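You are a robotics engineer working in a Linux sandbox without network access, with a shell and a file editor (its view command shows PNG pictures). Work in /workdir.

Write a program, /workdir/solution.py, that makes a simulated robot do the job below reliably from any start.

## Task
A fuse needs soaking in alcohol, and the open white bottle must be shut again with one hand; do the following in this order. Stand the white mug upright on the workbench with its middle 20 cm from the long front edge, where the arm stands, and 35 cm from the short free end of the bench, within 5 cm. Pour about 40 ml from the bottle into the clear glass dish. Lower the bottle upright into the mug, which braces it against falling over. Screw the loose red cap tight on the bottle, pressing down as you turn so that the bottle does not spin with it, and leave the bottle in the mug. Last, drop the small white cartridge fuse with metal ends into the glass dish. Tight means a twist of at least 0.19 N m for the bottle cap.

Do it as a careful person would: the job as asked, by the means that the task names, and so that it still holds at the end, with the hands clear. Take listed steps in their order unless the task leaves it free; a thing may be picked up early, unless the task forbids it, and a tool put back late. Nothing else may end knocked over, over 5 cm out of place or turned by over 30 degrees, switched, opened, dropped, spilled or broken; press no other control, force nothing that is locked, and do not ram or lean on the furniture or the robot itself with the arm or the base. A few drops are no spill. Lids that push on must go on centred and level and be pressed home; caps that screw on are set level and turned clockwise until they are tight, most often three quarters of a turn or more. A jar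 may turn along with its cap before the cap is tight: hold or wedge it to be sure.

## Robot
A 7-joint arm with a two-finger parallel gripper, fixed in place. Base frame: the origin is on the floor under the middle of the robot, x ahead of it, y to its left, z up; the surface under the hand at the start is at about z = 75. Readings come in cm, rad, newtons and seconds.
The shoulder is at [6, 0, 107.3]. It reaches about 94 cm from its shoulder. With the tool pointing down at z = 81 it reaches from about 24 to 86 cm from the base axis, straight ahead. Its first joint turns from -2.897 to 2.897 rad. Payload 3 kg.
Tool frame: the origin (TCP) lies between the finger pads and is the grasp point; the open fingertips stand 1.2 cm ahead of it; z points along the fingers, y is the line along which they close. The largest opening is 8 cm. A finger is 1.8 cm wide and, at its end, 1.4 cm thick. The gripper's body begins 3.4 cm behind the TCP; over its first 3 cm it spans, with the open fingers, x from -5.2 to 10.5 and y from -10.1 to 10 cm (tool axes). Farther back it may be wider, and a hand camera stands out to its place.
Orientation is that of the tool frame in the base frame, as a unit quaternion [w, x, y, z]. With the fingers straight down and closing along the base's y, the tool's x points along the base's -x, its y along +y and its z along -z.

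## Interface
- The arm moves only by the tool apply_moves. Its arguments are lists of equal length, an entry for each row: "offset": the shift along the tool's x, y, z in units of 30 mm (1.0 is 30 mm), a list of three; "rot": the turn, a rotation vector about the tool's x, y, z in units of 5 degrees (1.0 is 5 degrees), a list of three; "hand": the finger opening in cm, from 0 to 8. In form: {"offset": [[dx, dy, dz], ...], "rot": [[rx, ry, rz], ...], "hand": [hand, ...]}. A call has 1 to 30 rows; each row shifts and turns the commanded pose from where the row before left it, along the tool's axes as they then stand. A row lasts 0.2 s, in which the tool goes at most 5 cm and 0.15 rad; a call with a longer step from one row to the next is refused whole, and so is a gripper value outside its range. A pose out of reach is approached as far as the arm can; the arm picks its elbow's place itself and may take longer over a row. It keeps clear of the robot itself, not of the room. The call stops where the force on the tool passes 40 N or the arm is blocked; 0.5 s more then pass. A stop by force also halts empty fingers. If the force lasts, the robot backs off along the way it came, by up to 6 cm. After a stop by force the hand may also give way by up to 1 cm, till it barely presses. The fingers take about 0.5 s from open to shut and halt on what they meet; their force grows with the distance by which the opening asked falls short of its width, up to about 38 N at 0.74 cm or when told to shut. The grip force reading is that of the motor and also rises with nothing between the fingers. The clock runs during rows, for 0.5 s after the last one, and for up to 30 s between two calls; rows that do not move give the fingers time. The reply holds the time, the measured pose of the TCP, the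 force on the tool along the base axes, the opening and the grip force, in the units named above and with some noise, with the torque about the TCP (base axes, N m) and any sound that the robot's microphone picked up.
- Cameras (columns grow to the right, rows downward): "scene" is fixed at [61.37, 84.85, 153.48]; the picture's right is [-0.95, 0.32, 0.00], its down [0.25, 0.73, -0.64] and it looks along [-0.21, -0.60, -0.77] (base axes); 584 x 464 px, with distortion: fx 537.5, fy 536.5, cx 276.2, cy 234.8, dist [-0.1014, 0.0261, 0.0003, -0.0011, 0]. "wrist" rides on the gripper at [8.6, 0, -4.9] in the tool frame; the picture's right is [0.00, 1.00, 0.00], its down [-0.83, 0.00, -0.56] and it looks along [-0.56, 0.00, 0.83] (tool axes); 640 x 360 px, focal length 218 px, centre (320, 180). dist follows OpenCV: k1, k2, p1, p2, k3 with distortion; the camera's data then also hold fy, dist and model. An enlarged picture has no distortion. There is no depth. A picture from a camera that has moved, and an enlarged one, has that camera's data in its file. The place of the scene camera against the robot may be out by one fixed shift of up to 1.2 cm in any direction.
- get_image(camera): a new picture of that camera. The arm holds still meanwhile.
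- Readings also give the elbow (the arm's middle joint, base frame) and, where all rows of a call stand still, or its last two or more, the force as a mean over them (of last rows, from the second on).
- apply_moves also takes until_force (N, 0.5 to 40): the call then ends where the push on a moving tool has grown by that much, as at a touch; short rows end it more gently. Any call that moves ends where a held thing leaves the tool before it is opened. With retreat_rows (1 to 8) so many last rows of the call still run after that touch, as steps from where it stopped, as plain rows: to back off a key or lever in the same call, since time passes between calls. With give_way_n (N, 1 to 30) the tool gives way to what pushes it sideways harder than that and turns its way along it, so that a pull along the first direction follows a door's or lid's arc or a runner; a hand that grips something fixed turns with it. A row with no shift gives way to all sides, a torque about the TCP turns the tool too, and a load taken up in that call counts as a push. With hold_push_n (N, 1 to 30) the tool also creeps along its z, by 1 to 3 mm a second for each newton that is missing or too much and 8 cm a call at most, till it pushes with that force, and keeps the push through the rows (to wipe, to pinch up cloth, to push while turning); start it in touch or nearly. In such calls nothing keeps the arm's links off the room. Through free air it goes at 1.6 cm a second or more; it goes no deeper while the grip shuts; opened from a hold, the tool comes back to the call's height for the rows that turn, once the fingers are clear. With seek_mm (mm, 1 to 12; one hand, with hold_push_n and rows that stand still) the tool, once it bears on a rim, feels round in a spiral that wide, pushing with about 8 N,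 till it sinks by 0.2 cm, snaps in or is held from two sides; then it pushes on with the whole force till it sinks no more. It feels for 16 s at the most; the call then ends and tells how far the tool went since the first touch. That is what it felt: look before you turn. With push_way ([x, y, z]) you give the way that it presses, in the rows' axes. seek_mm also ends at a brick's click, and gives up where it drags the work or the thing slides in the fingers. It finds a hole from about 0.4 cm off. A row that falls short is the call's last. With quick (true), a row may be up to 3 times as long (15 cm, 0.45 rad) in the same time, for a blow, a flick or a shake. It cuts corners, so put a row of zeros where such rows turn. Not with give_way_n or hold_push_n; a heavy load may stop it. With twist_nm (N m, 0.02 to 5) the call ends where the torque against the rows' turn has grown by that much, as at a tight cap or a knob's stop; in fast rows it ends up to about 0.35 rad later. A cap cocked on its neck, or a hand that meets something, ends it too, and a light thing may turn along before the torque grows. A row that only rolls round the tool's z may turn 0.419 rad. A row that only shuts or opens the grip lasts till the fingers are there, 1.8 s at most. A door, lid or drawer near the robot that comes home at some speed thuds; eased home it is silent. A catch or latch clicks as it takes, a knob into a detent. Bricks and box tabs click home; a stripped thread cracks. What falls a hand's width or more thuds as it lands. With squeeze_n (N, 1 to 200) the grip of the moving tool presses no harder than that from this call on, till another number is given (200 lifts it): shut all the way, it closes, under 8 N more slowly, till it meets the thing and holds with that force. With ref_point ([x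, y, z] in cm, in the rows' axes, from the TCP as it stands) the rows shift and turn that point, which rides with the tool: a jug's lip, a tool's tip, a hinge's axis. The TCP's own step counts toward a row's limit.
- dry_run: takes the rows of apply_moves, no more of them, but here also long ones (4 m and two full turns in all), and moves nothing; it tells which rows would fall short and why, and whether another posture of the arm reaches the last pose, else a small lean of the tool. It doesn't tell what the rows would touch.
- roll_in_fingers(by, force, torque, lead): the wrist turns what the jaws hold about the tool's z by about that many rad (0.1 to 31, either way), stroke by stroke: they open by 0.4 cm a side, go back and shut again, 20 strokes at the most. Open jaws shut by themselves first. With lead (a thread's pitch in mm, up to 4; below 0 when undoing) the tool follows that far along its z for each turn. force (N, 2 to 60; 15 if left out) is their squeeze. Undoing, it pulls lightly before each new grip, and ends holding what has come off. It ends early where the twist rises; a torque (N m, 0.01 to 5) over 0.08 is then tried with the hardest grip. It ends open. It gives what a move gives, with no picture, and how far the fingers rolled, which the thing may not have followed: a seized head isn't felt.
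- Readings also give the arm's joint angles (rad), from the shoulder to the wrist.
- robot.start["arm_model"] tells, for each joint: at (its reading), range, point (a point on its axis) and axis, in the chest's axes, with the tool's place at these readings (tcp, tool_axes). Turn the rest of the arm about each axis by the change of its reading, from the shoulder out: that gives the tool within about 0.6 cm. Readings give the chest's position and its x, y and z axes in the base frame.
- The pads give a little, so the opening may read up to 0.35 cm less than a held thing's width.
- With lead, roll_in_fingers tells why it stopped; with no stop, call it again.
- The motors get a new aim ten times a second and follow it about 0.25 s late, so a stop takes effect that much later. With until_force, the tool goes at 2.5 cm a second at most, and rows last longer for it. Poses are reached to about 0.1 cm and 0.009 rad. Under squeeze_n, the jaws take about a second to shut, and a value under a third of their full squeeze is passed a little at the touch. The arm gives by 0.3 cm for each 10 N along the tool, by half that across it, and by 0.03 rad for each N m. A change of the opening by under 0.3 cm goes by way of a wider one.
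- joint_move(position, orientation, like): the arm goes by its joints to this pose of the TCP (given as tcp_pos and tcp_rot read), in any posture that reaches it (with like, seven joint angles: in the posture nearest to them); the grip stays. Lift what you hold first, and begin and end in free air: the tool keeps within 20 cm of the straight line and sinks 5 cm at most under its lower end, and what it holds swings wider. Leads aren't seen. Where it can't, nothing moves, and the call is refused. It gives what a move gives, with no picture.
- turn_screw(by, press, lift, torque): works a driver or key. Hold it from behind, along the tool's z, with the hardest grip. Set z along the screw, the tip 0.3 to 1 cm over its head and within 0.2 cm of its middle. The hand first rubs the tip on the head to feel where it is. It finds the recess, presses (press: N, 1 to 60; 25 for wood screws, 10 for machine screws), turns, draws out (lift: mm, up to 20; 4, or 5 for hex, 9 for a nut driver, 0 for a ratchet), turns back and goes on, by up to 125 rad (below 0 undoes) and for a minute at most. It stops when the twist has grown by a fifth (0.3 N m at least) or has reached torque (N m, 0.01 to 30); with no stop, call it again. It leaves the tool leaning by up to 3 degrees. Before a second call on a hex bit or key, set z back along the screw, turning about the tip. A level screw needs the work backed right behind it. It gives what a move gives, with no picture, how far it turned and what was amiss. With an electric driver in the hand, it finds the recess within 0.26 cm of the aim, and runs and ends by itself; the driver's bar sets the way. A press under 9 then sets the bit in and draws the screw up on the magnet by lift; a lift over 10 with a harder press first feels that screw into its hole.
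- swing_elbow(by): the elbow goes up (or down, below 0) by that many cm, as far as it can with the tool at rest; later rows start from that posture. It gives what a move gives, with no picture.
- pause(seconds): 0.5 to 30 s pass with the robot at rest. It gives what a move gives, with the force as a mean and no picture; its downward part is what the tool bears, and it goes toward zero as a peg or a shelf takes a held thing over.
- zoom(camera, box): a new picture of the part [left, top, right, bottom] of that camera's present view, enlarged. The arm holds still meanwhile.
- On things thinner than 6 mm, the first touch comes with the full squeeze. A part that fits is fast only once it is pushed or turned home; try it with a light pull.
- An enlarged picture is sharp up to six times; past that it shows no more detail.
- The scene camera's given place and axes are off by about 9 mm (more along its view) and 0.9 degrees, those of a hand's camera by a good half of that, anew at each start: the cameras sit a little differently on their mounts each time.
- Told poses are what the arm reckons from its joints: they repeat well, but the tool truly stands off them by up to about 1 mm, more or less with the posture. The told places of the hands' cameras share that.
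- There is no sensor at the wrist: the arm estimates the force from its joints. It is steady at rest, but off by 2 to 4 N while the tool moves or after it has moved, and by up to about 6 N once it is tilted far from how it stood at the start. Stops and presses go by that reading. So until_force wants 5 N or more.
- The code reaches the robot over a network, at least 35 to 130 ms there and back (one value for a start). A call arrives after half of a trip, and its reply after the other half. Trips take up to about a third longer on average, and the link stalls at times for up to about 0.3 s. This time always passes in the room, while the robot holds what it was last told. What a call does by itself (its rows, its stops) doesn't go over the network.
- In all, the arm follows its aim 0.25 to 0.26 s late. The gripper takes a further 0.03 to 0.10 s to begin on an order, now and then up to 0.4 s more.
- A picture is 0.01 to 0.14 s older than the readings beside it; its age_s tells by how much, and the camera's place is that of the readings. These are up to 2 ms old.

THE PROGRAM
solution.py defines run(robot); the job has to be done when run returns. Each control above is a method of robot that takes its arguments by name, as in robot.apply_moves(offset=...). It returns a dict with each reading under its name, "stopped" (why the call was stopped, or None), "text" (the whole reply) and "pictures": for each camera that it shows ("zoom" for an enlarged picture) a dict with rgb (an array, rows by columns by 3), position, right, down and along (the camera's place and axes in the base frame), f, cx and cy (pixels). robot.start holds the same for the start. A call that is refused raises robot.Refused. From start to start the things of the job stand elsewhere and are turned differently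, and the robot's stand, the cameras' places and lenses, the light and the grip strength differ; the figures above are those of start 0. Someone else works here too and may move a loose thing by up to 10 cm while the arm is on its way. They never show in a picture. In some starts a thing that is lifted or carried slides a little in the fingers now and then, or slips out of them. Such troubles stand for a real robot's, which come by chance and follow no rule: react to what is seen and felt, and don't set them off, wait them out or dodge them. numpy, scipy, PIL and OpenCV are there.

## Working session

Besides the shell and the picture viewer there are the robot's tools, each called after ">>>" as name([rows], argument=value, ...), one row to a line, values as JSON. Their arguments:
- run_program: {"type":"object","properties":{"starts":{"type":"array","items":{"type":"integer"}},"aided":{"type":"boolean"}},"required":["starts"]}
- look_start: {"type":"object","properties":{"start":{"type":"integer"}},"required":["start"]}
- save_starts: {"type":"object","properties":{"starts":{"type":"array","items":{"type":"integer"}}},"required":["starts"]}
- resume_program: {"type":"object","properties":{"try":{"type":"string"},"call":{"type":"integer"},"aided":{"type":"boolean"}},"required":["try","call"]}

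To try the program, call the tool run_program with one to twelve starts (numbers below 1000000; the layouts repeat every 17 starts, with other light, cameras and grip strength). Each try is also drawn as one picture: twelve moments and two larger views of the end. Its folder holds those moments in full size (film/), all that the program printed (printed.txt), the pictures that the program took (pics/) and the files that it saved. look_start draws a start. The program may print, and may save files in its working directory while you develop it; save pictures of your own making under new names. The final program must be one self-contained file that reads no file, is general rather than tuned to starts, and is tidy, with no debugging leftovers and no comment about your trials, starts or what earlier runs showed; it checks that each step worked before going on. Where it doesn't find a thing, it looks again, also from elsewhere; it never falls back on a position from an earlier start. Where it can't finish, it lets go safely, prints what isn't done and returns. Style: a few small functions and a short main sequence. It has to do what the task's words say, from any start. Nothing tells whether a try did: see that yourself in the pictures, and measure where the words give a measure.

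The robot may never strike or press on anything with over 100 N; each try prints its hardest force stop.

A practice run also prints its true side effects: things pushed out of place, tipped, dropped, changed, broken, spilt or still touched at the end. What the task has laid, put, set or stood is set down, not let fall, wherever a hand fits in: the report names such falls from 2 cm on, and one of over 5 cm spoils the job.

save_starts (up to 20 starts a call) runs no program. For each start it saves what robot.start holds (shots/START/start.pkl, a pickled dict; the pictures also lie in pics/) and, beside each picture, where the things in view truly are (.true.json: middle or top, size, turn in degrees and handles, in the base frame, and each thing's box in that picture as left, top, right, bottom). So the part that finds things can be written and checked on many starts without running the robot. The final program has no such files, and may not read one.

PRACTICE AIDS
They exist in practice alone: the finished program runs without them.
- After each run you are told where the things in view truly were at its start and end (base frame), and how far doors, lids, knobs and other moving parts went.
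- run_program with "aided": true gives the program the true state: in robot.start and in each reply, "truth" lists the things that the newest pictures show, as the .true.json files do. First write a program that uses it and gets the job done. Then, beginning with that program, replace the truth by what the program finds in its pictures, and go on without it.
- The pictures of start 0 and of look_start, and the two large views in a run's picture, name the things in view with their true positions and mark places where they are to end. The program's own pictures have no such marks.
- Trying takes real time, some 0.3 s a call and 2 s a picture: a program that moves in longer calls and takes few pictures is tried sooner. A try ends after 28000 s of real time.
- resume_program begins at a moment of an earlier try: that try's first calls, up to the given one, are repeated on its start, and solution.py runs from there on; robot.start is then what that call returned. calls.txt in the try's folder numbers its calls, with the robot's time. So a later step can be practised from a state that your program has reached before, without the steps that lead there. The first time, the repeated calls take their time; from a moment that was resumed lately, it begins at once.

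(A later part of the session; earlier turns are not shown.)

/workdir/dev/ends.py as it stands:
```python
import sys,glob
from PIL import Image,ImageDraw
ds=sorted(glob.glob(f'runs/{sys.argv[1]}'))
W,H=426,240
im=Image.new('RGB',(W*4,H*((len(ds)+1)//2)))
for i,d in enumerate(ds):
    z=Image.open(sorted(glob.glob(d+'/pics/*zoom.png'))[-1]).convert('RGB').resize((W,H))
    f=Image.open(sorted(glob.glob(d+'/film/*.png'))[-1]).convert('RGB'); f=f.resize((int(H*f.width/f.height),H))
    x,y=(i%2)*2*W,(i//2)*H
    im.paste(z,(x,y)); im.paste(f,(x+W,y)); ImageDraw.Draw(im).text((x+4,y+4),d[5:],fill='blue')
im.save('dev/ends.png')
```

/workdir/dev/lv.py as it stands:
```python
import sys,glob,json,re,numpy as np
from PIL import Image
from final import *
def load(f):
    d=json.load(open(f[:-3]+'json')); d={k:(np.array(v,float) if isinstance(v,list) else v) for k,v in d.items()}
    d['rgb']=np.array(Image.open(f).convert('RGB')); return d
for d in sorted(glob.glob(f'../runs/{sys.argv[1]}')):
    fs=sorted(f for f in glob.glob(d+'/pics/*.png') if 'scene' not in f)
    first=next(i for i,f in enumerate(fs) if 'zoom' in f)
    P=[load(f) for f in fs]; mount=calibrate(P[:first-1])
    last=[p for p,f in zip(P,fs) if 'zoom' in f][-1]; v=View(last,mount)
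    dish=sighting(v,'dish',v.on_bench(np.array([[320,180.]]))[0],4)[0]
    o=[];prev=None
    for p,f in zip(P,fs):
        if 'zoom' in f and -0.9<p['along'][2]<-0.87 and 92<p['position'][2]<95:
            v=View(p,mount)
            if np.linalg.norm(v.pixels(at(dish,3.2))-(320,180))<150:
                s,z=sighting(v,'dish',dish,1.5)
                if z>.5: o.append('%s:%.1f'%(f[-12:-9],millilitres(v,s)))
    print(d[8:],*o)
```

>>> run_program(starts=[133,134,135,136,137,138,139,140,141])

```text
start 133: the program ran to its end; ended at 553 s after 316 calls; force stops 0; side effects: none; picture: runs/038_start133/film.png
truly, at the start (base frame, cm): mug middle [56.4, 16.1, 79.7], turned -67.0 degrees; workbench top top [80.6, 38.2, 75.0], turned -135.0 degrees; alcohol bottle middle [45.9, 43.1, 80.9], turned -47.0 degrees; glass dish middle [59.8, 31.8, 76.6], turned -80.0 degrees; cartridge fuse middle [31.8, 41.7, 75.3], turned -135.0 degrees; bottle cap middle [43.8, 29.7, 75.7], turned -135.0 degrees
truly, at the end (base frame, cm): mug middle [28.8, 59.1, 79.7], turned -69.0 degrees; workbench top top [80.6, 38.2, 75.0], turned -135.0 degrees; alcohol bottle middle [28.3, 60.7, 81.6], turned -137.0 degrees; glass dish middle [59.8, 31.8, 76.6], turned -80.0 degrees; solder wire dispenser middle [64.6, 39.5, 75.8], turned 47.0 degrees; sensor board middle [70.7, 45.3, 75.6], turned -51.0 degrees; fume extractor switch middle [82.5, 52.3, 88.3], turned to -12.0 degrees (shut -12.0, open 12.0); controller board middle [61.5, 54.4, 75.8], turned -38.0 degrees; soldering iron middle [86.0, 45.1, 79.4], turned -45.0 degrees; soldering iron cord middle [85.5, 30.6, 75.7]; extractor rotor middle [81.2, 57.1, 81.5], turned to 0.0 degrees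 (shut 0.0, open 360.0); fume extractor middle [81.7, 57.6, 82.4], turned -45.0 degrees; soldering iron stand middle [88.0, 47.0, 77.9], turned -135.0 degrees; antistatic brush middle [60.9, 69.5, 75.6], turned -127.0 degrees; bottle cap middle [28.3, 60.7, 87.1], turned -27.0 degrees
truly, parts that move: fume extractor switch turns from -12 (shut) to 12 (open) degrees: -12 at the start, -12 to -12 on the way, -12 at the end; extractor rotor turns from 0 (shut) to 360 (open) degrees: 0 at the start, 0 to 0 on the way, 0 at the end
The dish holds about 39 ml.
All done.

start 134: the program ran to its end; ended at 382 s after 261 calls; force stops 0; side effects: none; picture: runs/038_start134/film.png
truly, at the start (base frame, cm): mug middle [70.9, 28.0, 79.7], turned 26.0 degrees; alcohol bottle middle [56.9, 56.6, 80.9], turned -15.0 degrees; glass dish middle [61.3, 34.2, 76.6], turned -42.0 degrees; cartridge fuse middle [38.9, 48.8, 75.3], turned -135.0 degrees; bottle cap middle [50.9, 36.8, 75.7], turned -135.0 degrees
truly, at the end (base frame, cm): mug middle [36.3, 66.7, 79.7], turned 24.0 degrees; workbench top top [87.7, 45.3, 75.0], turned -135.0 degrees; alcohol bottle middle [34.7, 65.8, 81.6], turned -118.0 degrees; glass dish middle [61.3, 34.2, 76.6], turned -42.0 degrees; solder wire dispenser middle [71.6, 46.5, 75.8], turned 47.0 degrees; sensor board middle [77.8, 52.3, 75.6], turned -51.0 degrees; controller board middle [68.6, 61.5, 75.8], turned -38.0 degrees; soldering iron cord middle [92.6, 37.7, 75.7]; soldering iron middle [93.1, 52.2, 79.4], turned -45.0 degrees; bottle cap middle [34.7, 65.8, 87.1], turned -35.0 degrees; extractor rotor middle [88.2, 64.2, 81.5], turned to 0.0 degrees (shut 0.0, open 360.0); fume extractor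 middle [88.7, 64.7, 82.4], turned -45.0 degrees
truly, parts that move: extractor rotor turns from 0 (shut) to 360 (open) degrees: 0 at the start, 0 to 0 on the way, 0 at the end; temperature knob turns from 0 (shut) to 240 (open) degrees: 0 at the start, 0 to 0 on the way, 0 at the end; fume extractor switch turns from -12 (shut) to 12 (open) degrees: -12 at the start, -12 to -12 on the way, -12 at the end
The dish holds about 40 ml.
drop_fuse: the fuse has been moved
All done.

start 135: the program ran to its end; ended at 372 s after 264 calls; force stops 0; side effects: none; picture: runs/038_start135/film.png
truly, at the start (base frame, cm): mug middle [72.6, 18.7, 79.7], turned -78.0 degrees; workbench top top [87.7, 38.2, 75.0], turned -135.0 degrees; alcohol bottle middle [49.1, 55.0, 80.9], turned -65.0 degrees; glass dish middle [59.6, 24.7, 76.6], turned 57.0 degrees; cartridge fuse middle [38.9, 41.7, 75.3], turned -135.0 degrees; bottle cap middle [50.9, 29.7, 75.7], turned -135.0 degrees
truly, at the end (base frame, cm): mug middle [35.9, 58.9, 79.7], turned -79.0 degrees; workbench top top [87.7, 38.2, 75.0], turned -135.0 degrees; alcohol bottle middle [35.5, 60.6, 81.6], turned -163.0 degrees; glass dish middle [59.6, 24.7, 76.6], turned 57.0 degrees; solder wire dispenser middle [71.6, 39.5, 75.8], turned 47.0 degrees; sensor board middle [77.8, 45.3, 75.6], turned -51.0 degrees; controller board middle [68.6, 54.4, 75.8], turned -38.0 degrees; soldering iron cord middle [92.6, 30.6, 75.7]; fume extractor switch middle [89.5, 52.3, 88.3], turned to -12.0 degrees (shut -12.0, open 12.0); soldering iron middle [93.1, 45.1, 79.4], turned -45.0 degrees
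truly, parts that move: fume extractor switch turns from -12 (shut) to 12 (open) degrees: -12 at the start, -12 to -12 on the way, -12 at the end; extractor rotor turns from 0 (shut) to 360 (open) degrees: 0 at the start, 0 to 0 on the way, 0 at the end
The dish holds about 41 ml.
All done.

start 136: the program ran to its end; ended at 367 s after 245 calls; force stops 0; side effects: none; picture: runs/038_start136/film.png
truly, at the start (base frame, cm): mug middle [68.0, 27.9, 79.7], turned -56.0 degrees; workbench top top [80.6, 45.3, 75.0], turned -135.0 degrees; alcohol bottle middle [49.3, 50.4, 80.9], turned -127.0 degrees; glass dish middle [52.3, 31.5, 76.6], turned -153.0 degrees; cartridge fuse middle [31.8, 48.8, 75.3], turned -135.0 degrees; bottle cap middle [43.8, 36.8, 75.7], turned -135.0 degrees; solder wire dispenser middle [64.5, 46.6, 75.8], turned 47.0 degrees
truly, at the end (base frame, cm): mug middle [28.9, 66.4, 79.7], turned -59.0 degrees; workbench top top [80.6, 45.3, 75.0], turned -135.0 degrees; alcohol bottle middle [27.9, 68.3, 81.6], turned 133.0 degrees; glass dish middle [52.3, 31.5, 76.6], turned -153.0 degrees; solder wire dispenser middle [64.5, 46.6, 75.8], turned 47.0 degrees; sensor board middle [70.7, 52.3, 75.6], turned -51.0 degrees; controller board middle [61.5, 61.5, 75.8], turned -38.0 degrees; soldering iron cord middle [85.5, 37.7, 75.7]; fume extractor switch middle [82.4, 59.4, 88.3], turned to -12.0 degrees (shut -12.0, open 12.0); soldering iron middle [86.0, 52.2, 79.4], turned -45.0 degrees
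truly, parts that move: fume extractor switch turns from -12 (shut) to 12 (open) degrees: -12 at the start, -12 to -12 on the way, -12 at the end; extractor rotor turns from 0 (shut) to 360 (open) degrees: 0 at the start, 0 to 0 on the way, 0 at the end; temperature knob turns from 0 (shut) to 240 (open) degrees: 0 at the start, 0 to 0 on the way, 0 at the end
The dish holds about 40 ml.
All done.

start 137: the program ran to its end; ended at 361 s after 244 calls; force stops 0; side effects: none; picture: runs/038_start137/film.png
truly, at the start (base frame, cm): mug middle [63.0, 20.9, 79.7], turned 89.0 degrees; workbench top top [80.6, 38.2, 75.0], turned -135.0 degrees; alcohol bottle middle [50.1, 42.7, 80.9], turned -179.0 degrees; glass dish middle [39.8, 37.4, 76.6], turned -118.0 degrees; cartridge fuse middle [31.8, 41.7, 75.3], turned -135.0 degrees; bottle cap middle [43.8, 29.7, 75.7], turned -135.0 degrees
truly, at the end (base frame, cm): mug middle [29.4, 60.4, 79.7], turned 85.0 degrees; alcohol bottle middle [29.4, 58.5, 81.6], turned 81.0 degrees; glass dish middle [39.8, 37.4, 76.6], turned -118.0 degrees; bottle cap middle [29.4, 58.5, 87.1], turned -67.0 degrees; solder wire dispenser middle [64.6, 39.5, 75.8], turned 47.0 degrees; controller board middle [61.5, 54.5, 75.8], turned -38.0 degrees; sensor board middle [70.7, 45.3, 75.6], turned -51.0 degrees; cross screwdriver middle [49.8, 69.0, 76.5], turned -130.0 degrees; antistatic brush middle [60.9, 69.5, 75.6], turned -127.0 degrees
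truly, parts that move: fume extractor switch turns from -12 (shut) to 12 (open) degrees: -12 at the start, -12 to -12 on the way, -12 at the end; extractor rotor turns from 0 (shut) to 360 (open) degrees: 0 at the start, 0 to 0 on the way, 0 at the end; temperature knob turns from 0 (shut) to 240 (open) degrees: 0 at the start, 0 to 0 on the way, 0 at the end
The dish holds about 42 ml.
All done.

start 138: the program ran to its end; ended at 362 s after 244 calls; force stops 0; side effects: none; picture: runs/038_start138/film.png
truly, at the start (base frame, cm): mug middle [53.7, -25.8, 79.7], turned -73.0 degrees; workbench top top [89.0, -25.0, 75.0], turned -180.0 degrees; alcohol bottle middle [74.2, 3.3, 80.9], turned 56.0 degrees; glass dish middle [69.3, -12.2, 76.6], turned -145.0 degrees; cartridge fuse middle [57.0, 12.0, 75.3], turned 180.0 degrees; bottle cap middle [57.0, -5.0, 75.7], turned -180.0 degrees
truly, at the end (base frame, cm): mug middle [67.7, 26.2, 79.7], turned -76.0 degrees; workbench top top [89.0, -25.0, 75.0], turned -180.0 degrees; alcohol bottle middle [67.1, 27.7, 81.6], turned -46.0 degrees; glass dish middle [69.3, -12.2, 76.6], turned -145.0 degrees; solder wire dispenser middle [78.6, -12.7, 75.8], turned 2.0 degrees; sensor board middle [87.0, -13.0, 75.6], turned -96.0 degrees; controller board middle [87.0, 0.0, 75.8], turned -83.0 degrees; fume extractor switch middle [100.3, -16.3, 88.3], turned to -12.0 degrees (shut -12.0, open 12.0); soldering iron middle [97.8, -23.9, 79.4], turned -90.0 degrees; soldering iron cord middle [87.1, -33.8, 75.7]; extractor rotor middle [102.8, -12.0, 81.5], turned to 0.0 degrees (shut 0.0, open 360.0); fume extractor middle [103.5, -12.0, 82.4], turned -90.0 degrees; soldering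 iron stand middle [100.5, -24.0, 77.9], turned 180.0 degrees; bottle cap middle [67.1, 27.7, 87.1], turned -84.0 degrees; antistatic brush middle [97.2, 11.0, 75.6], turned -172.0 degrees; cross screwdriver middle [89.0, 18.5, 76.5], turned -175.0 degrees
truly, parts that move: fume extractor switch turns from -12 (shut) to 12 (open) degrees: -12 at the start, -12 to -12 on the way, -12 at the end; extractor rotor turns from 0 (shut) to 360 (open) degrees: 0 at the start, 0 to 0 on the way, 0 at the end
The dish holds about 41 ml.
All done.

start 139: the program ran to its end; ended at 354 s after 244 calls; force stops 0; side effects: none; picture: runs/038_start139/film.png
truly, at the start (base frame, cm): mug middle [54.7, 16.7, 79.7], turned -44.0 degrees; workbench top top [80.6, 38.2, 75.0], turned -135.0 degrees; alcohol bottle middle [50.3, 45.9, 80.9], turned -27.0 degrees; glass dish middle [54.0, 34.9, 76.6], turned 160.0 degrees; cartridge fuse middle [31.8, 41.7, 75.3], turned -135.0 degrees; bottle cap middle [43.8, 29.7, 75.7], turned -135.0 degrees; solder wire dispenser middle [64.6, 39.5, 75.8], turned 47.0 degrees
truly, at the end (base frame, cm): mug middle [29.5, 59.3, 79.7], turned -46.0 degrees; alcohol bottle middle [28.5, 60.7, 81.6], turned -123.0 degrees; glass dish middle [54.0, 34.9, 76.6], turned 160.0 degrees; solder wire dispenser middle [64.6, 39.5, 75.8], turned 47.0 degrees; sensor board middle [70.7, 45.3, 75.6], turned -51.0 degrees; controller board middle [61.5, 54.5, 75.8], turned -38.0 degrees; bottle cap middle [28.5, 60.7, 87.1], turned -4.0 degrees; extractor rotor middle [81.2, 57.2, 81.5], turned to 0.0 degrees (shut 0.0, open 360.0); fume extractor middle [81.7, 57.6, 82.4], turned -45.0 degrees; antistatic brush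 middle [60.9, 69.5, 75.6], turned -127.0 degrees; cross screwdriver middle [49.8, 69.0, 76.5], turned -130.0 degrees
truly, parts that move: fume extractor switch turns from -12 (shut) to 12 (open) degrees: -12 at the start, -12 to -12 on the way, -12 at the end; extractor rotor turns from 0 (shut) to 360 (open) degrees: 0 at the start, 0 to 0 on the way, 0 at the end
The dish holds about 42 ml.
All done.

start 140: the program ran to its end; ended at 400 s after 284 calls; force stops 0; side effects: none; picture: runs/038_start140/film.png
truly, at the start (base frame, cm): mug middle [58.4, 12.1, 79.7], turned -37.0 degrees; workbench top top [80.6, 38.2, 75.0], turned -135.0 degrees; alcohol bottle middle [43.3, 50.6, 80.9], turned -84.0 degrees; glass dish middle [47.7, 19.8, 76.6], turned 63.0 degrees; cartridge fuse middle [31.8, 41.7, 75.3], turned -135.0 degrees; bottle cap middle [43.8, 29.7, 75.7], turned -135.0 degrees; controller board middle [61.5, 54.4, 75.8], turned -38.0 degrees; solder wire dispenser middle [64.6, 39.5, 75.8], turned 47.0 degrees; cross screwdriver middle [49.9, 68.9, 76.5], turned -130.0 degrees
truly, at the end (base frame, cm): mug middle [29.2, 59.4, 79.7], turned -35.0 degrees; workbench top top [80.6, 38.2, 75.0], turned -135.0 degrees; alcohol bottle middle [27.7, 60.4, 81.6], turned 166.0 degrees; glass dish middle [47.7, 19.8, 76.6], turned 63.0 degrees; solder wire dispenser middle [64.6, 39.5, 75.8], turned 47.0 degrees; sensor board middle [70.7, 45.3, 75.6], turned -51.0 degrees
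truly, parts that move: fume extractor switch turns from -12 (shut) to 12 (open) degrees: -12 at the start, -12 to -12 on the way, -12 at the end; extractor rotor turns from 0 (shut) to 360 (open) degrees: 0 at the start, 0 to 0 on the way, 0 at the end
place_mug: the mug has been moved
The dish holds about 43 ml.
All done.

start 141: the program ran to its end; ended at 412 s after 299 calls; force stops 0; side effects: none; picture: runs/038_start141/film.png
truly, at the start (base frame, cm): mug middle [64.9, 28.3, 79.7], turned 97.0 degrees; workbench top top [80.6, 45.3, 75.0], turned -135.0 degrees; alcohol bottle middle [53.4, 56.4, 80.9], turned -28.0 degrees; glass dish middle [45.3, 48.0, 76.6], turned -115.0 degrees; cartridge fuse middle [31.8, 48.8, 75.3], turned -135.0 degrees; bottle cap middle [43.8, 36.8, 75.7], turned -135.0 degrees
truly, at the end (base frame, cm): mug middle [28.9, 67.5, 79.7], turned 92.0 degrees; workbench top top [80.6, 45.3, 75.0], turned -135.0 degrees; alcohol bottle middle [28.9, 65.3, 81.6], turned -155.0 degrees; glass dish middle [45.3, 48.0, 76.6], turned -115.0 degrees; bottle cap middle [28.9, 65.3, 87.1], turned -71.0 degrees; solder wire dispenser middle [64.5, 46.6, 75.8], turned 47.0 degrees; controller board middle [61.5, 61.5, 75.8], turned -38.0 degrees; sensor board middle [70.7, 52.3, 75.6], turned -51.0 degrees; cross screwdriver middle [49.8, 76.0, 76.5], turned -130.0 degrees; antistatic brush middle [60.9, 76.5, 75.6], turned -127.0 degrees; fume extractor switch middle [82.4, 59.4, 88.3], turned to -12.0 degrees (shut -12.0, open 12.0); extractor rotor middle [81.2, 64.2, 81.5], turned to 0.0 degrees (shut 0.0, open 360.0); fume extractor middle [81.7, 64.7, 82.4], turned -45.0 degrees; soldering iron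 middle [86.0, 52.2, 79.4], turned -45.0 degrees
truly, parts that move: fume extractor switch turns from -12 (shut) to 12 (open) degrees: -12 at the start, -12 to -12 on the way, -12 at the end; extractor rotor turns from 0 (shut) to 360 (open) degrees: 0 at the start, 0 to 0 on the way, 0 at the end
place_mug: the mug slid in the fingers
The dish holds about 37 ml.
lower_bottle: the bottle slipped out of the fingers
All done.
```

```bash
cd /workdir; cmp solution.py dev/final_038.py && echo same; export OMP_NUM_THREADS=1 OPENBLAS_NUM_THREADS=1; python3 dev/ends.py '038*'; ls runs | tail -12; cat runs/038_start133/printed.txt | head -50; grep -c pause runs/038_start133/calls.txt
```

```text
same
037_start55
037_start57
037_start8
038_start133
038_start134
038_start135
038_start136
038_start137
038_start138
038_start139
038_start140
038_start141
The dish holds about 39 ml.
All done.
13
```

View /workdir/dev/ends.png

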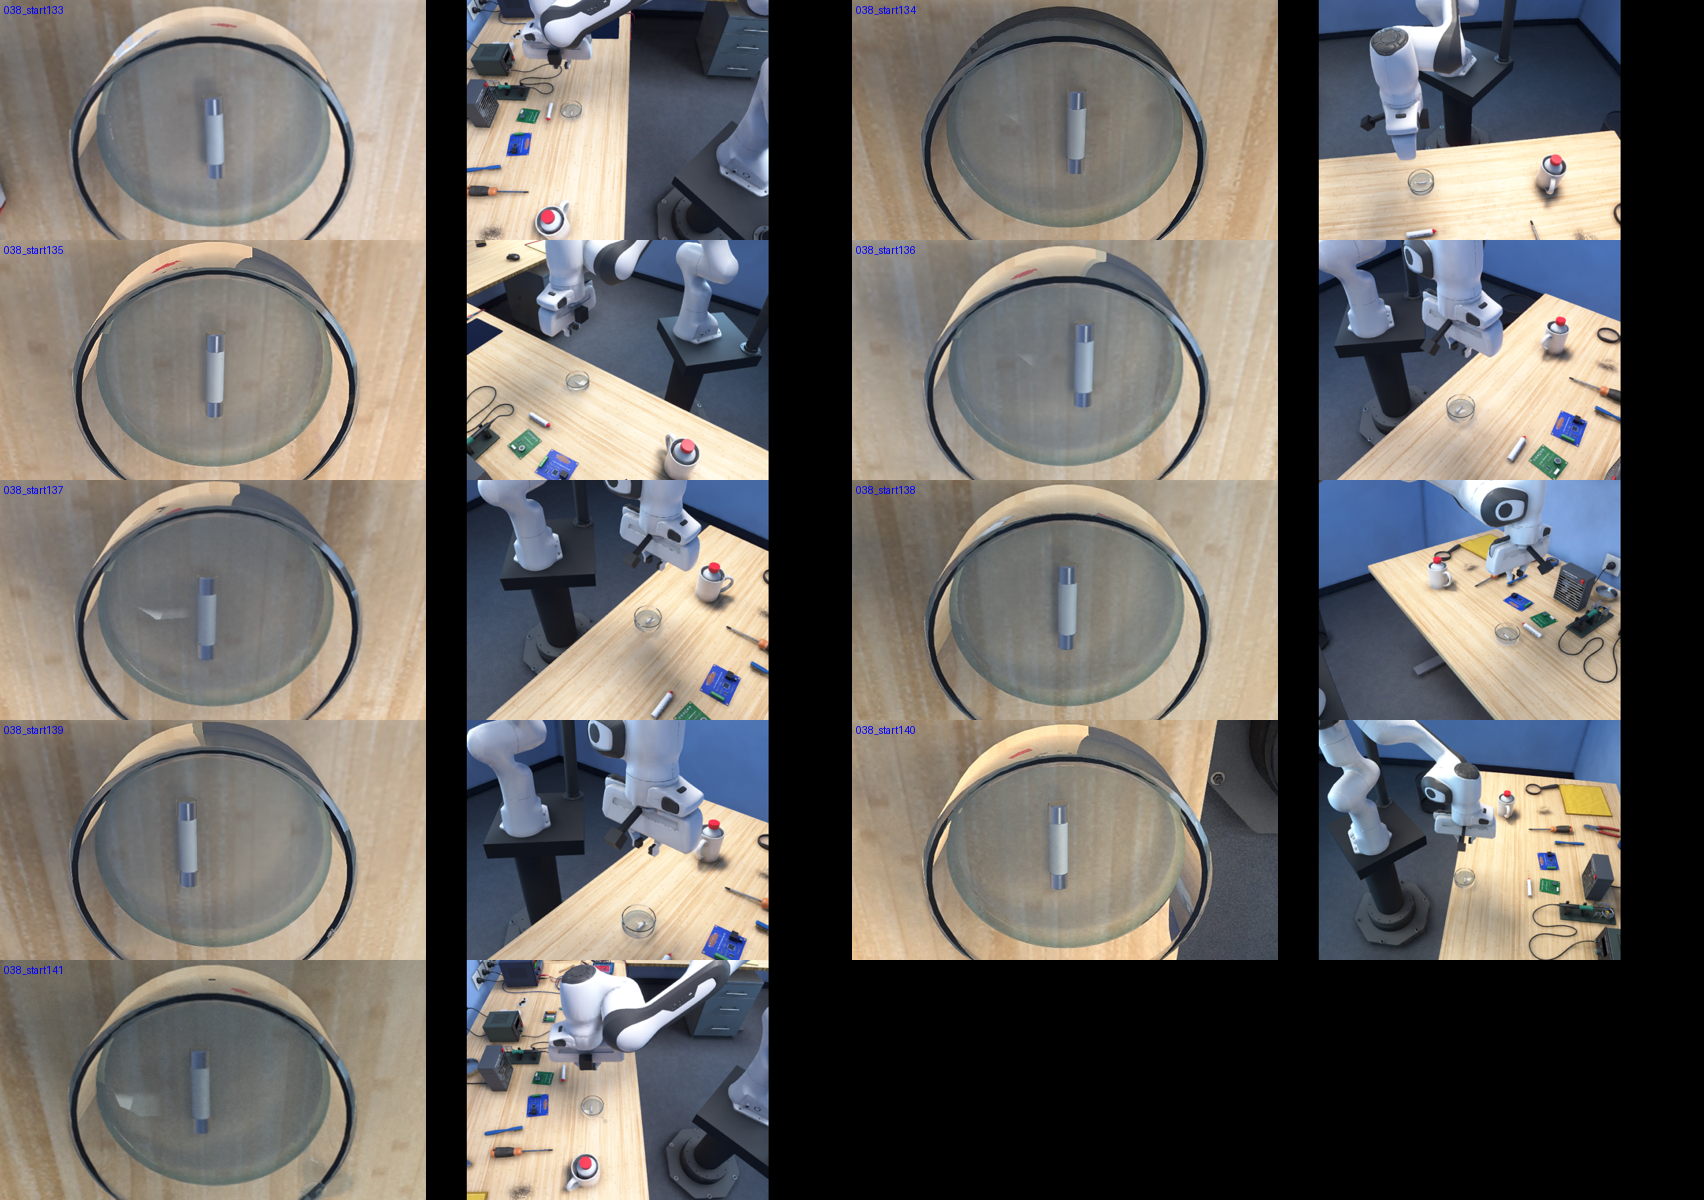

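```bash
cd /workdir; export OMP_NUM_THREADS=1 OPENBLAS_NUM_THREADS=1; cut -c1-110 runs/038_start133/calls.txt | awk 'NR%4==0' | head -90; (cd dev; python3 lv.py '038_start133' 2>&1 | tail -20)
```

```text
4 3.4 s get_image
8 9.1 s get_image
12 19.1 s get_image
16 21.2 s zoom
20 25.1 s zoom
24 30.9 s joint_move
28 36.2 s zoom
32 39.6 s get_image
36 44.2 s apply_moves
40 55.6 s apply_moves
44 60.0 s joint_move
48 62.3 s get_image
52 67.0 s joint_move
56 75.6 s zoom
60 79.0 s get_image
64 83.8 s apply_moves
68 88.2 s apply_moves
72 93.1 s get_image
76 107.2 s apply_moves
80 111.6 s get_image
84 126.8 s apply_moves
88 131.7 s get_image
92 147.8 s apply_moves
96 152.5 s get_image
100 168.8 s apply_moves
104 173.5 s get_image
108 189.9 s apply_moves
112 194.4 s get_image
116 211.1 s apply_moves
120 215.8 s get_image
124 232.2 s apply_moves
128 237.1 s get_image
132 253.5 s apply_moves
136 258.0 s get_image
140 274.6 s apply_moves
144 279.0 s get_image
148 295.6 s apply_moves
152 300.2 s get_image
156 317.0 s apply_moves
160 321.5 s get_image
164 338.4 s apply_moves
168 342.8 s get_image
172 359.9 s apply_moves
176 361.0 s get_image
180 367.2 s apply_moves
184 371.8 s zoom
188 374.9 s joint_move
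192 378.8 s zoom
196 382.2 s get_image
200 386.8 s apply_moves
204 392.1 s get_image
208 403.9 s apply_moves
212 408.2 s get_image
216 411.9 s zoom
220 414.8 s zoom
224 424.9 s get_image
228 428.2 s apply_moves
232 431.3 s get_image
236 439.3 s get_image
240 444.1 s apply_moves
244 447.8 s get_image
248 454.6 s apply_moves
252 456.7 s get_image
256 460.8 s apply_moves
260 469.2 s apply_moves
264 477.2 s apply_moves
268 485.0 s apply_moves
272 495.6 s apply_moves
276 503.4 s apply_moves
280 508.1 s apply_moves
284 512.9 s apply_moves
288 517.6 s apply_moves
292 521.7 s get_image
296 525.9 s apply_moves
300 534.4 s apply_moves
304 537.4 s apply_moves
308 541.3 s get_image
312 550.1 s apply_moves
316 553.3 s apply_moves
038_start133 084:0.0 094:0.0 104:11.5 114:34.5 124:34.5 134:34.5 144:34.5 154:35.3 163:35.3 172:34.5 182:34.5 191:35.3 200:34.5 209:38.9
```

```bash
cd /workdir; sed -n 1,440p solution.py
```

```text
"""Soaks a fuse in alcohol and shuts the bottle again, guided by the wrist camera.

Lengths are in cm and angles in rad. Heights count from the bench top.
"""
import contextlib
import itertools

import cv2
import numpy as np
from scipy.optimize import least_squares
from scipy.spatial.transform import Rotation

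BENCH = 75.0
UP = np.array([0.0, 0.0, 1.0])
RADIUS = {'mug': 3.9, 'bottle': 2.8, 'dish': 4.2, 'cap': 1.65, 'fuse': 1.6}
HEIGHT = {'mug': 9.5, 'bottle': 11.8, 'dish': 3.3, 'cap': 1.5, 'fuse': 0.6}
MUG_FLOOR, DISH_FLOOR, DISH_BORE = 0.7, 0.4, 3.75
SIDE_HEIGHT, SIDE_LEAN = 6.2, np.radians(62)  # the grip round the bottle's body
ML_PER_RAD = 315                              # what the bottle gives for further tilt, once it runs
SAG_PER_N = 0.013                             # how far the tool strays outward as it presses down
CAP_GRIP, CAP_ON = 1.45, 11.6                 # the TCP over the cap's foot; that foot on the bottle in the mug


class Setback(Exception):
    """Something went wrong that another attempt may mend."""


def unit(angle):
    return np.stack([np.cos(angle), np.sin(angle), np.zeros_like(angle)], -1)


def bearing(vector):
    return np.arctan2(vector[1], vector[0])


def wrap(angle):
    return (angle + np.pi) % (2 * np.pi) - np.pi


def at(point, height):
    return np.array([point[0], point[1], BENCH + height])


def apart(a, b):
    return np.linalg.norm((a - b)[..., :2], axis=-1)


def ramp(value, low, high):
    return np.clip((value - low) / (high - low), 0, 1)


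# ---------------------------------------------------------------- pictures

class View:
    """A wrist picture; mount is the shift and turn by which its camera is off its told place."""

    def __init__(self, picture, mount):
        axes = np.array([picture['right'], picture['down'], picture['along']]).T
        self.eye = picture['position'] + axes @ mount[:3]
        self.axes = axes @ Rotation.from_rotvec(mount[3:], degrees=True).as_matrix()
        self.rgb, self.focal = picture['rgb'], picture['f']
        self.middle = np.array([picture['cx'], picture['cy']]) - 0.5

    def pixels(self, points):
        local = (points - self.eye) @ self.axes
        return self.middle + self.focal * local[..., :2] / np.maximum(local[..., 2:], 0.01)

    def shows(self, points):
        """Whether the points lie in the part of the picture above the fingers."""
        pixels = self.pixels(points)
        return ((pixels > 2) & (pixels < (self.rgb.shape[1] - 3, 225))).all(-1)

    def on_bench(self, pixels):
        rays = np.c_[(pixels - self.middle) / self.focal, np.ones(len(pixels))] @ self.axes.T
        return self.eye + rays * (BENCH - self.eye[2]) / rays[:, 2:]


class Patch:
    """What a view shows at a grid of points: log brightness, blueness and redness."""

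    def __init__(self, view, points):
        pixels = np.clip(view.pixels(points), -9, 9999).astype(np.float32)
        inside = (pixels > 1) & (pixels < np.array(view.rgb.shape[1::-1]) - 2)
        self.seen = inside.all(-1).astype(np.float32)
        self.step = apart(points[0, 0], points[0, 1])
        self.log = np.log(20 + cv2.remap(view.rgb.astype(np.float32), pixels, None, cv2.INTER_LINEAR,
                                         borderMode=cv2.BORDER_REPLICATE))
        self.light = self.log.mean(-1)
        self.blue = self.log[..., 2] - self.log[..., 0]
        self.red = self.log[..., 0] - self.log[..., 1]

    def ring(self, inner, outer):
        span = int(outer / self.step) + 2
        y, x = np.mgrid[-span:span + 1, -span:span + 1] * self.step
        weight = ramp(np.minimum(np.hypot(x, y) - inner, outer - np.hypot(x, y)), -self.step, 0)
        return weight / weight.sum(), np.arctan2(y, x)

    def gather(self, values, kernel):
        return cv2.filter2D((values * self.seen).astype(np.float32), -1, kernel)

    def mean(self, values, inner, outer):
        """The mean of the values over a ring about each point."""
        weight, _ = self.ring(inner, outer)
        return self.gather(values, weight) / np.maximum(self.gather(1, weight), 0.3)

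    def roundness(self, inner, outer, faint=0.03):
        """How far, up to 1, the edges in a ring about each point run round that point."""
        dy, dx = np.gradient(cv2.GaussianBlur(self.log, None, 0.7), axis=(0, 1))
        xx, yy, xy = (dx * dx).mean(-1), (dy * dy).mean(-1), (dx * dy).mean(-1)
        strength = xx + yy + faint ** 2
        weight, angle = self.ring(inner, outer)
        agreement = (self.gather((xx - yy) / strength, weight * np.cos(2 * angle))
                     + self.gather(2 * xy / strength, weight * np.sin(2 * angle)))
        return agreement / np.maximum(self.gather(1, weight), 0.7)


def grid(centre, half, step):
    ticks = np.arange(-int(half / step), int(half / step) + 1) * step
    return centre + np.stack([*np.meshgrid(ticks, ticks), np.zeros((len(ticks),) * 2)], -1)


def mug_look(patch):
    """A grey rim round a darker hollow."""
    hollow = patch.mean(patch.light, 3.65, 3.7) - patch.mean(patch.light, 2, 3.1)
    grey = patch.mean(ramp(patch.blue, -0.24, -0.1), 2.5, 3.7)
    return patch.roundness(3.45, 3.9, 0.02) * ramp(hollow, 0, 0.1) * grey


def bottle_look(patch):
    """A small white rim round a dark mouth."""
    hollow = patch.mean(patch.light, 1.15, 1.15) - patch.mean(patch.light, 0, 0.8)
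    white = patch.mean(ramp(patch.blue, -0.24, -0.1) * (patch.light > np.log(80)), 1.15, 1.15)
    return patch.roundness(1, 1) * ramp(hollow, 0, 0.15) * white


def dish_look(patch):
    """A dark ring, thin and not heavy, with little inside it."""
    thin, heavy = (cv2.morphologyEx(patch.light, cv2.MORPH_BLACKHAT, np.ones((int(half / patch.step) * 2 + 1,) * 2))
                   for half in (0.3, 0.7))
    line = ramp(thin, 0, 0.2)
    return (patch.roundness(3.9, 4.2) * ramp(patch.mean(line, 4, 4.1) - patch.mean(line, 0, 3.4), 0, 0.5)
            * ramp(patch.mean(np.exp(-heavy), 3.6, 4.6), 0.69, 0.77))


def cap_look(patch):
    """A red disc with no red round it."""
    red = ramp(patch.red, 0.35, 0.6)
    return patch.mean(red, 0, 1.65) - 2 * patch.mean(red, 2.8, 3.3)


def bar_scores(patch):
    """For each of 24 directions, how much a light bar of the fuse's size is bluer than all round it."""
    blue, light = (cv2.GaussianBlur(values, None, 0.08 / patch.step) for values in (patch.blue, patch.light))
    for angle in np.arange(24) * np.pi / 24:
        def shifted(values, along, aside):
            x, y, _ = (along * unit(angle) + aside * unit(angle + np.pi / 2)) / patch.step
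            return cv2.warpAffine(values, np.float32([[1, 0, -x], [0, 1, -y]]), values.shape[::-1],
                                  borderMode=cv2.BORDER_REPLICATE)
        across = (np.minimum(shifted(blue, 0, -0.2), shifted(blue, 0, 0.2))
                  - np.maximum(shifted(blue, 0, -0.75), shifted(blue, 0, 0.75)))
        contrast = [shifted(across, along, 0) for along in (-1.2, -0.4, 0.4, 1.2)]
        contrast += [shifted(blue, 1.25 * end, 0) - shifted(blue, 2.2 * end, 0) for end in (-1, 1)]
        least = np.min(contrast, 0)
        white = ramp(light - np.maximum(shifted(light, 0, -0.75), shifted(light, 0, 0.75)), -0.33, -0.12)
        yield np.minimum(least + np.mean(contrast, 0), 6 * least) * white * patch.seen


def fuse_look(patch):
    """A short light bar with nothing red or blue about it."""
    coloured = np.maximum(ramp(patch.blue, 0.25, 0.4), ramp(patch.red, 0.35, 0.5))
    return np.max(list(bar_scores(patch)), 0) * (1 - ramp(patch.mean(coloured, 0, 2.6), 0.03, 0.08))


# The score of each thing, the height where it shows, the grid step and the least score that counts.
LOOKS = {'mug': (mug_look, 9.4, 0.15, 0.55), 'bottle': (bottle_look, 11.8, 0.08, 0.75),
         'dish': (dish_look, 3.2, 0.11, 0.53), 'cap': (cap_look, 1.03, 0.1, 0.65),
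         'fuse': (fuse_look, 0.35, 0.1, 0.35)}


def sightings(view, name, near, reach, lift=0.0, allowed=None):
    """The likeliest places of a thing, best first, each with its score over the least that counts."""
    look, height, step, least = LOOKS[name]
    points = grid(at(near, height + lift), reach + 4.5, step)
    score = look(Patch(view, points)) * (apart(points, near) < reach) / least
    if allowed:
        score *= allowed(points)
    while score.max() > 0:
        around = apart(points, points.reshape(-1, 3)[score.argmax()])
        weight = np.maximum(score - 0.85 * score.max(), 0) * (around < 0.8)
        yield at(np.average(points, (0, 1), np.repeat(weight[..., None], 3, -1)), 0), score.max()
        score[around < 2.5] = 0


def sighting(view, name, near, reach, lift=0.0):
    return next(sightings(view, name, near, reach, lift), (near, 0.0))


def fuse_direction(view, fuse):
    patch = Patch(view, grid(at(fuse, 0.35), 2.6, 0.1))
    return np.argmax([score[23:30, 23:30].max() for score in bar_scores(patch)]) * np.pi / 24


def handle_direction(view, mug):
    """The direction in which a narrow grey arc stands out from the mug."""
    angles = np.radians(np.arange(0, 360, 4))
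    arc = np.concatenate([mug + out * unit(angles)[None] + up * UP
                          for out, up in ((5, 7.8), (5.8, 7.6), (6.6, 7), (7.2, 6), (7.2, 4.8), (6.8, 3.5))])
    middle, left, right = (np.minimum(Patch(view, arc + side * unit(angles + np.pi / 2)).blue, 0)
                           for side in (0, -1.4, 1.4))
    return angles[(middle - np.maximum(left, right) + (middle - np.minimum(left, right)) / 4).sum(0).argmax()]


def millilitres(view, dish):
    """What the dish holds, by the height of the liquid's dark edge on the far wall."""
    angles = bearing(dish - view.eye) + np.linspace(-1, 1, 41)
    heights = np.arange(0.2, 2.8, 0.02)
    wall = Patch(view, dish + DISH_BORE * unit(angles) + heights[:, None, None] * UP).log[..., 0]
    edge = np.median(np.gradient(cv2.GaussianBlur(wall, None, 1.5), axis=0), 1)
    if edge.max() < 0.015:
        return 0.0
    return max(np.pi * DISH_BORE ** 2 * (heights[edge.argmax()] - DISH_FLOOR), 1.0)


def is_wood(patch):
    return (patch.blue < -0.05) & (patch.light > np.log(120))


def wood_marks(view):
    """The places and descriptors of distinct marks in the grain of the bench."""
    points = grid(view.on_bench(view.middle[None] - [0, 50])[0], 45, 0.15)
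    patch = Patch(view, points)
    detail = np.clip(128 + 900 * (patch.light - cv2.GaussianBlur(patch.light, None, 6)), 0, 255)
    mask = cv2.erode(np.uint8(is_wood(patch) & view.shows(points)), np.ones((5, 5)))
    keys, descriptors = cv2.SIFT_create(1500).detectAndCompute(np.uint8(detail), mask)
    return points[0, 0] + 0.15 * np.array([(*key.pt, 0) for key in keys]).reshape(-1, 3), descriptors


def calibrate(pictures):
    """The camera mount under which each mark on the bench falls on one place in all pictures."""
    mount, pairs = np.zeros(6), []
    views = [View(picture, mount) for picture in pictures]
    marks = [(index, *wood_marks(view)) for index, view in enumerate(views)]
    for (i, here, these), (j, there, those) in itertools.combinations([m for m in marks if len(m[1])], 2):
        close = np.uint8(apart(here[:, None], there) < 3.5)
        matches = [(best[0].queryIdx, best[0].trainIdx) for best in cv2.BFMatcher().knnMatch(these, those, 2, close)
                   if len(best) == 2 and best[0].distance < 0.7 * best[1].distance]
        if matches:
            first, second = np.transpose(matches)
            pairs.append((i, views[i].pixels(here[first]), j, views[j].pixels(there[second])))
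    if sum(len(pair[1]) for pair in pairs) < 100:
        raise Setback('too few marks on the bench to set the camera right')

    def misfit(mount):
        views = [View(picture, mount) for picture in pictures]
        return np.concatenate([(views[i].on_bench(a) - views[j].on_bench(b))[:, :2].ravel() for i, a, j, b in pairs])

    for scale in (0.6, 0.2, 0.07):
        mount = least_squares(misfit, mount, loss='cauchy', f_scale=scale).x
    return mount


class Bench:
    """The front edge and the free end of the bench, found where the wood gives way to the floor."""

    def __init__(self, views):
        self.views = views
        rays = BENCH * UP + np.arange(25, 100, 0.25)[:, None, None] * unit(np.radians(np.arange(360)))
        wood, bare = self.cover(rays)
        edge = np.array([rays[row, ray] for ray, row in enumerate(wood.argmax(0)) if row > 12 and bare[row - 12, ray]])
        if len(edge) < 20:
            raise Setback('the front edge of the bench is not in sight')
        lines = [(angle, front) for angle in np.radians(np.arange(0, 360, 0.25))
                 for front in np.percentile(edge @ unit(angle), (25, 50, 75)) if front > 0]
        angle, self.front = max(lines, key=lambda line: np.exp(-(edge @ unit(line[0]) - line[1]) ** 2).sum())
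        self.inward, self.along = unit(angle), unit(angle + np.pi / 2)

    def cover(self, points):
        """Which of the points show wood, and which are in sight and don't."""
        wood = np.any([view.shows(points) & is_wood(Patch(view, points)) for view in self.views], 0)
        return wood, ~wood & np.any([view.shows(points) for view in self.views], 0)

    def point(self, along, depth):
        return BENCH * UP + np.multiply.outer(along, self.along) + np.multiply.outer(self.front + depth, self.inward)

    def depth(self, points):
        return points @ self.inward - self.front

    def free_end(self):
        """How far along the front edge the nearer open end lies."""
        ends = []
        for alongs in (np.arange(0, 130, 0.25), -np.arange(0, 130, 0.25)):
            wood, bare = (cells.mean(0) for cells in self.cover(self.point(*np.meshgrid(alongs, np.arange(2, 16)))))
            ends += [alongs[i] for i in np.flatnonzero(wood > 0.3 * (wood + bare))[-1:] if bare[i:i + 40].sum() > 20]
        if not ends:
            raise Setback('the free end of the bench is not in sight')
        return min(ends, key=abs)


# ---------------------------------------------------------------- the arm

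def facing(yaw, lean=0.0):
    """The tool's axes with the camera looking toward yaw and the fingers leant back from straight down."""
    return Rotation.from_euler('ZY', [yaw, np.pi + lean]).as_matrix()


def wrist_yaw(point, yaw):
    """The same yaw, counted within the turn that the wrist has at that point."""
    return bearing(point) + 0.8 + wrap(yaw - bearing(point) - 0.8)


def spare_reach(point, axes):
    wrist = point - 20.7 * axes[:, 2] - (6, 0, 107.3)
    return 71 - np.hypot(wrist @ axes[:, 2], np.linalg.norm(np.cross(wrist, axes[:, 2])) - 8.8)


def block(*spans):
    return np.stack(np.meshgrid(*(np.linspace(low, high, int((high - low) / 1.5) + 2) for low, high in spans)),
                    -1).reshape(-1, 3)


def hand_points(opening):
    """Points that fill the gripper, its camera and the wrist, in the tool frame."""
    finger = block((-1, 1), (opening / 2, opening / 2 + 2), (-3.4, 1.2))
    return np.vstack([block((-3.2, 3.2), (-10.3, 10.3), (-10, -3.4)), block((-5.2, 11), (-2.8, 2.8), (-10, -3.4)),
                      block((-5, 5), (-5, 5), (-26, -10)), finger, finger * (1, -1, 1)])


class Arm:
    """Moves the tool and keeps track of its pose and of what it holds."""

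    def __init__(self, robot):
        self.robot, self.load, self.opening, self.last_opening = robot, None, 8.0, 8.0
        self.note(robot.start)

    def note(self, reply):
        self.pos = np.array(reply['tcp_pos'], float)
        self.height = self.pos[2] - BENCH
        self.axes = Rotation.from_quat(np.roll(reply['tcp_rot'], -1)).as_matrix()
        self.yaw = wrist_yaw(self.pos, bearing(self.axes[:, 1]) - np.pi / 2)
        self.lean = np.arctan2(-self.axes[:, 2] @ unit(self.yaw), -self.axes[2, 2])
        self.gap, self.push, self.twist = reply['finger_gap'], reply['force'][2], reply['wrist_torque'][2]
        if self.load and self.gap < self.load.width - 0.25:
            name, self.load = self.load.name, None
            raise Setback(f'the {name} slipped out of the fingers')
        return reply.get('stopped')

    def rows(self, shifts, turns, **options):
        """Runs rows given in cm and rad along the tool's axes; tells why they stopped, if they did."""
        return self.note(self.robot.apply_moves(offset=(np.array(shifts) / 3).tolist(),
                                                rot=(np.degrees(turns) / 5).tolist(),
                                                hand=[self.opening] * len(shifts), **options))

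    def roll(self, angle, count, **options):
        return self.rows(np.zeros((count, 3)), [(0, 0, angle / count)] * count, **options)

    def follow(self, poses, **options):
        for first in range(0, len(poses), 30):
            legs = list(itertools.pairwise([(self.pos, self.axes)] + poses[first:first + 30]))
            stopped = self.rows([axes.T @ (to - start) for (start, axes), (to, _) in legs],
                                [Rotation.from_matrix(axes.T @ to).as_rotvec() for (_, axes), (_, to) in legs],
                                **options)
            if stopped:
                return stopped
        return None

    def line(self, point, yaw=None, lean=None, step=2.5, bow=0.0):
        """The poses of a way from here to the point: straight, or bowed to the left by a share of its length."""
        turn = 0 if yaw is None else wrist_yaw(point, yaw) - self.yaw
        tip = 0 if lean is None else lean - self.lean
        way = point - self.pos
        count = int(max(np.linalg.norm(way) / step, np.hypot(turn, tip) / 0.13)) + 1
        return [(self.pos + part * way + bow * np.sin(np.pi * part) * np.cross(UP, way),
                 facing(self.yaw + part * turn, self.lean + part * tip)) for part in np.arange(1, count + 1) / count]

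    def move(self, point, yaw=None, lean=None, step=2.5, bow=0.0, **options):
        stopped = self.follow(self.line(point, yaw, lean, step, bow), **options)
        if stopped or np.linalg.norm(self.pos - point) > 0.8:
            raise Setback(f'the arm did not get there: {stopped or "out of reach"}')

    def travel(self, point, yaw, lean=0.0):
        """Goes high over the bench to a pose, with the elbow up."""
        if self.height < 22:
            self.follow(self.line(at(self.pos, 23)))
        posture = [bearing(point), 0.4, 0, 1.8, 0, 1.0, bearing(point) - wrist_yaw(point, yaw)]
        turn = np.roll(Rotation.from_matrix(facing(yaw, lean)).as_quat(), 1)
        try:
            self.note(self.robot.joint_move(position=point.tolist(), orientation=turn.tolist(), like=posture))
        except self.robot.Refused:
            self.move(point, yaw, lean)

    def shut(self, width, squeeze=200):
        self.opening = 0.0
        self.roll(0, 1, squeeze_n=squeeze)
        if abs(self.gap - width) > 0.35:
            raise Setback(f'the fingers shut to {self.gap} cm instead of {width}')

    def open(self):
        self.opening, self.load = self.last_opening, None
        self.roll(0, 1)

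    def lower(self, height, slack=2.8):
        """Goes down till the load is borne; tells whether that is at most slack above the given height."""
        for _ in range(2):
            self.follow(self.line(at(self.pos, height - 0.8), step=0.35), until_force=6)
            if self.height < height + slack:
                return True
        return False


# ---------------------------------------------------------------- the things on the bench

class Scene:
    """The bench, and the things on it as they were last seen."""

    def __init__(self, arm):
        self.arm, self.mount, self.bench, self.goal = arm, np.zeros(6), None, None
        self.spots, self.lift, self.handle = {}, dict.fromkeys(RADIUS, 0.0), None
        self.onsets = []  # the tilts at which, by each helping, the full bottle began to run

    def picture(self):
        return self.arm.robot.get_image(camera='wrist')['pictures']['wrist']

    def view(self):
        return View(self.picture(), self.mount)

    def close_up(self, view, name, spot):
        centre = at(spot, LOOKS[name][1] + self.lift[name])
        size = np.array(view.rgb.shape[1::-1])
        share = 2 * (RADIUS[name] + 2.5) * view.focal / ((centre - view.eye) @ view.axes[:, 2]) / size[1]
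        half = size / 2 * np.clip(share, 1 / 6, 1)
        middle = np.clip(view.pixels(centre), half, size - half)
        box = np.r_[middle - half, middle + half].tolist()
        return View(self.arm.robot.zoom(camera='wrist', box=box)['pictures']['zoom'], self.mount)

    def look_down(self, place):
        """Takes the camera high over a place and returns its picture."""
        beyond = max(np.hypot(*place[:2]) - 66, 0)
        self.arm.travel(at(place - beyond * unit(bearing(place)), 34), bearing(place), 0.17 - beyond / 60)
        return self.picture()
```

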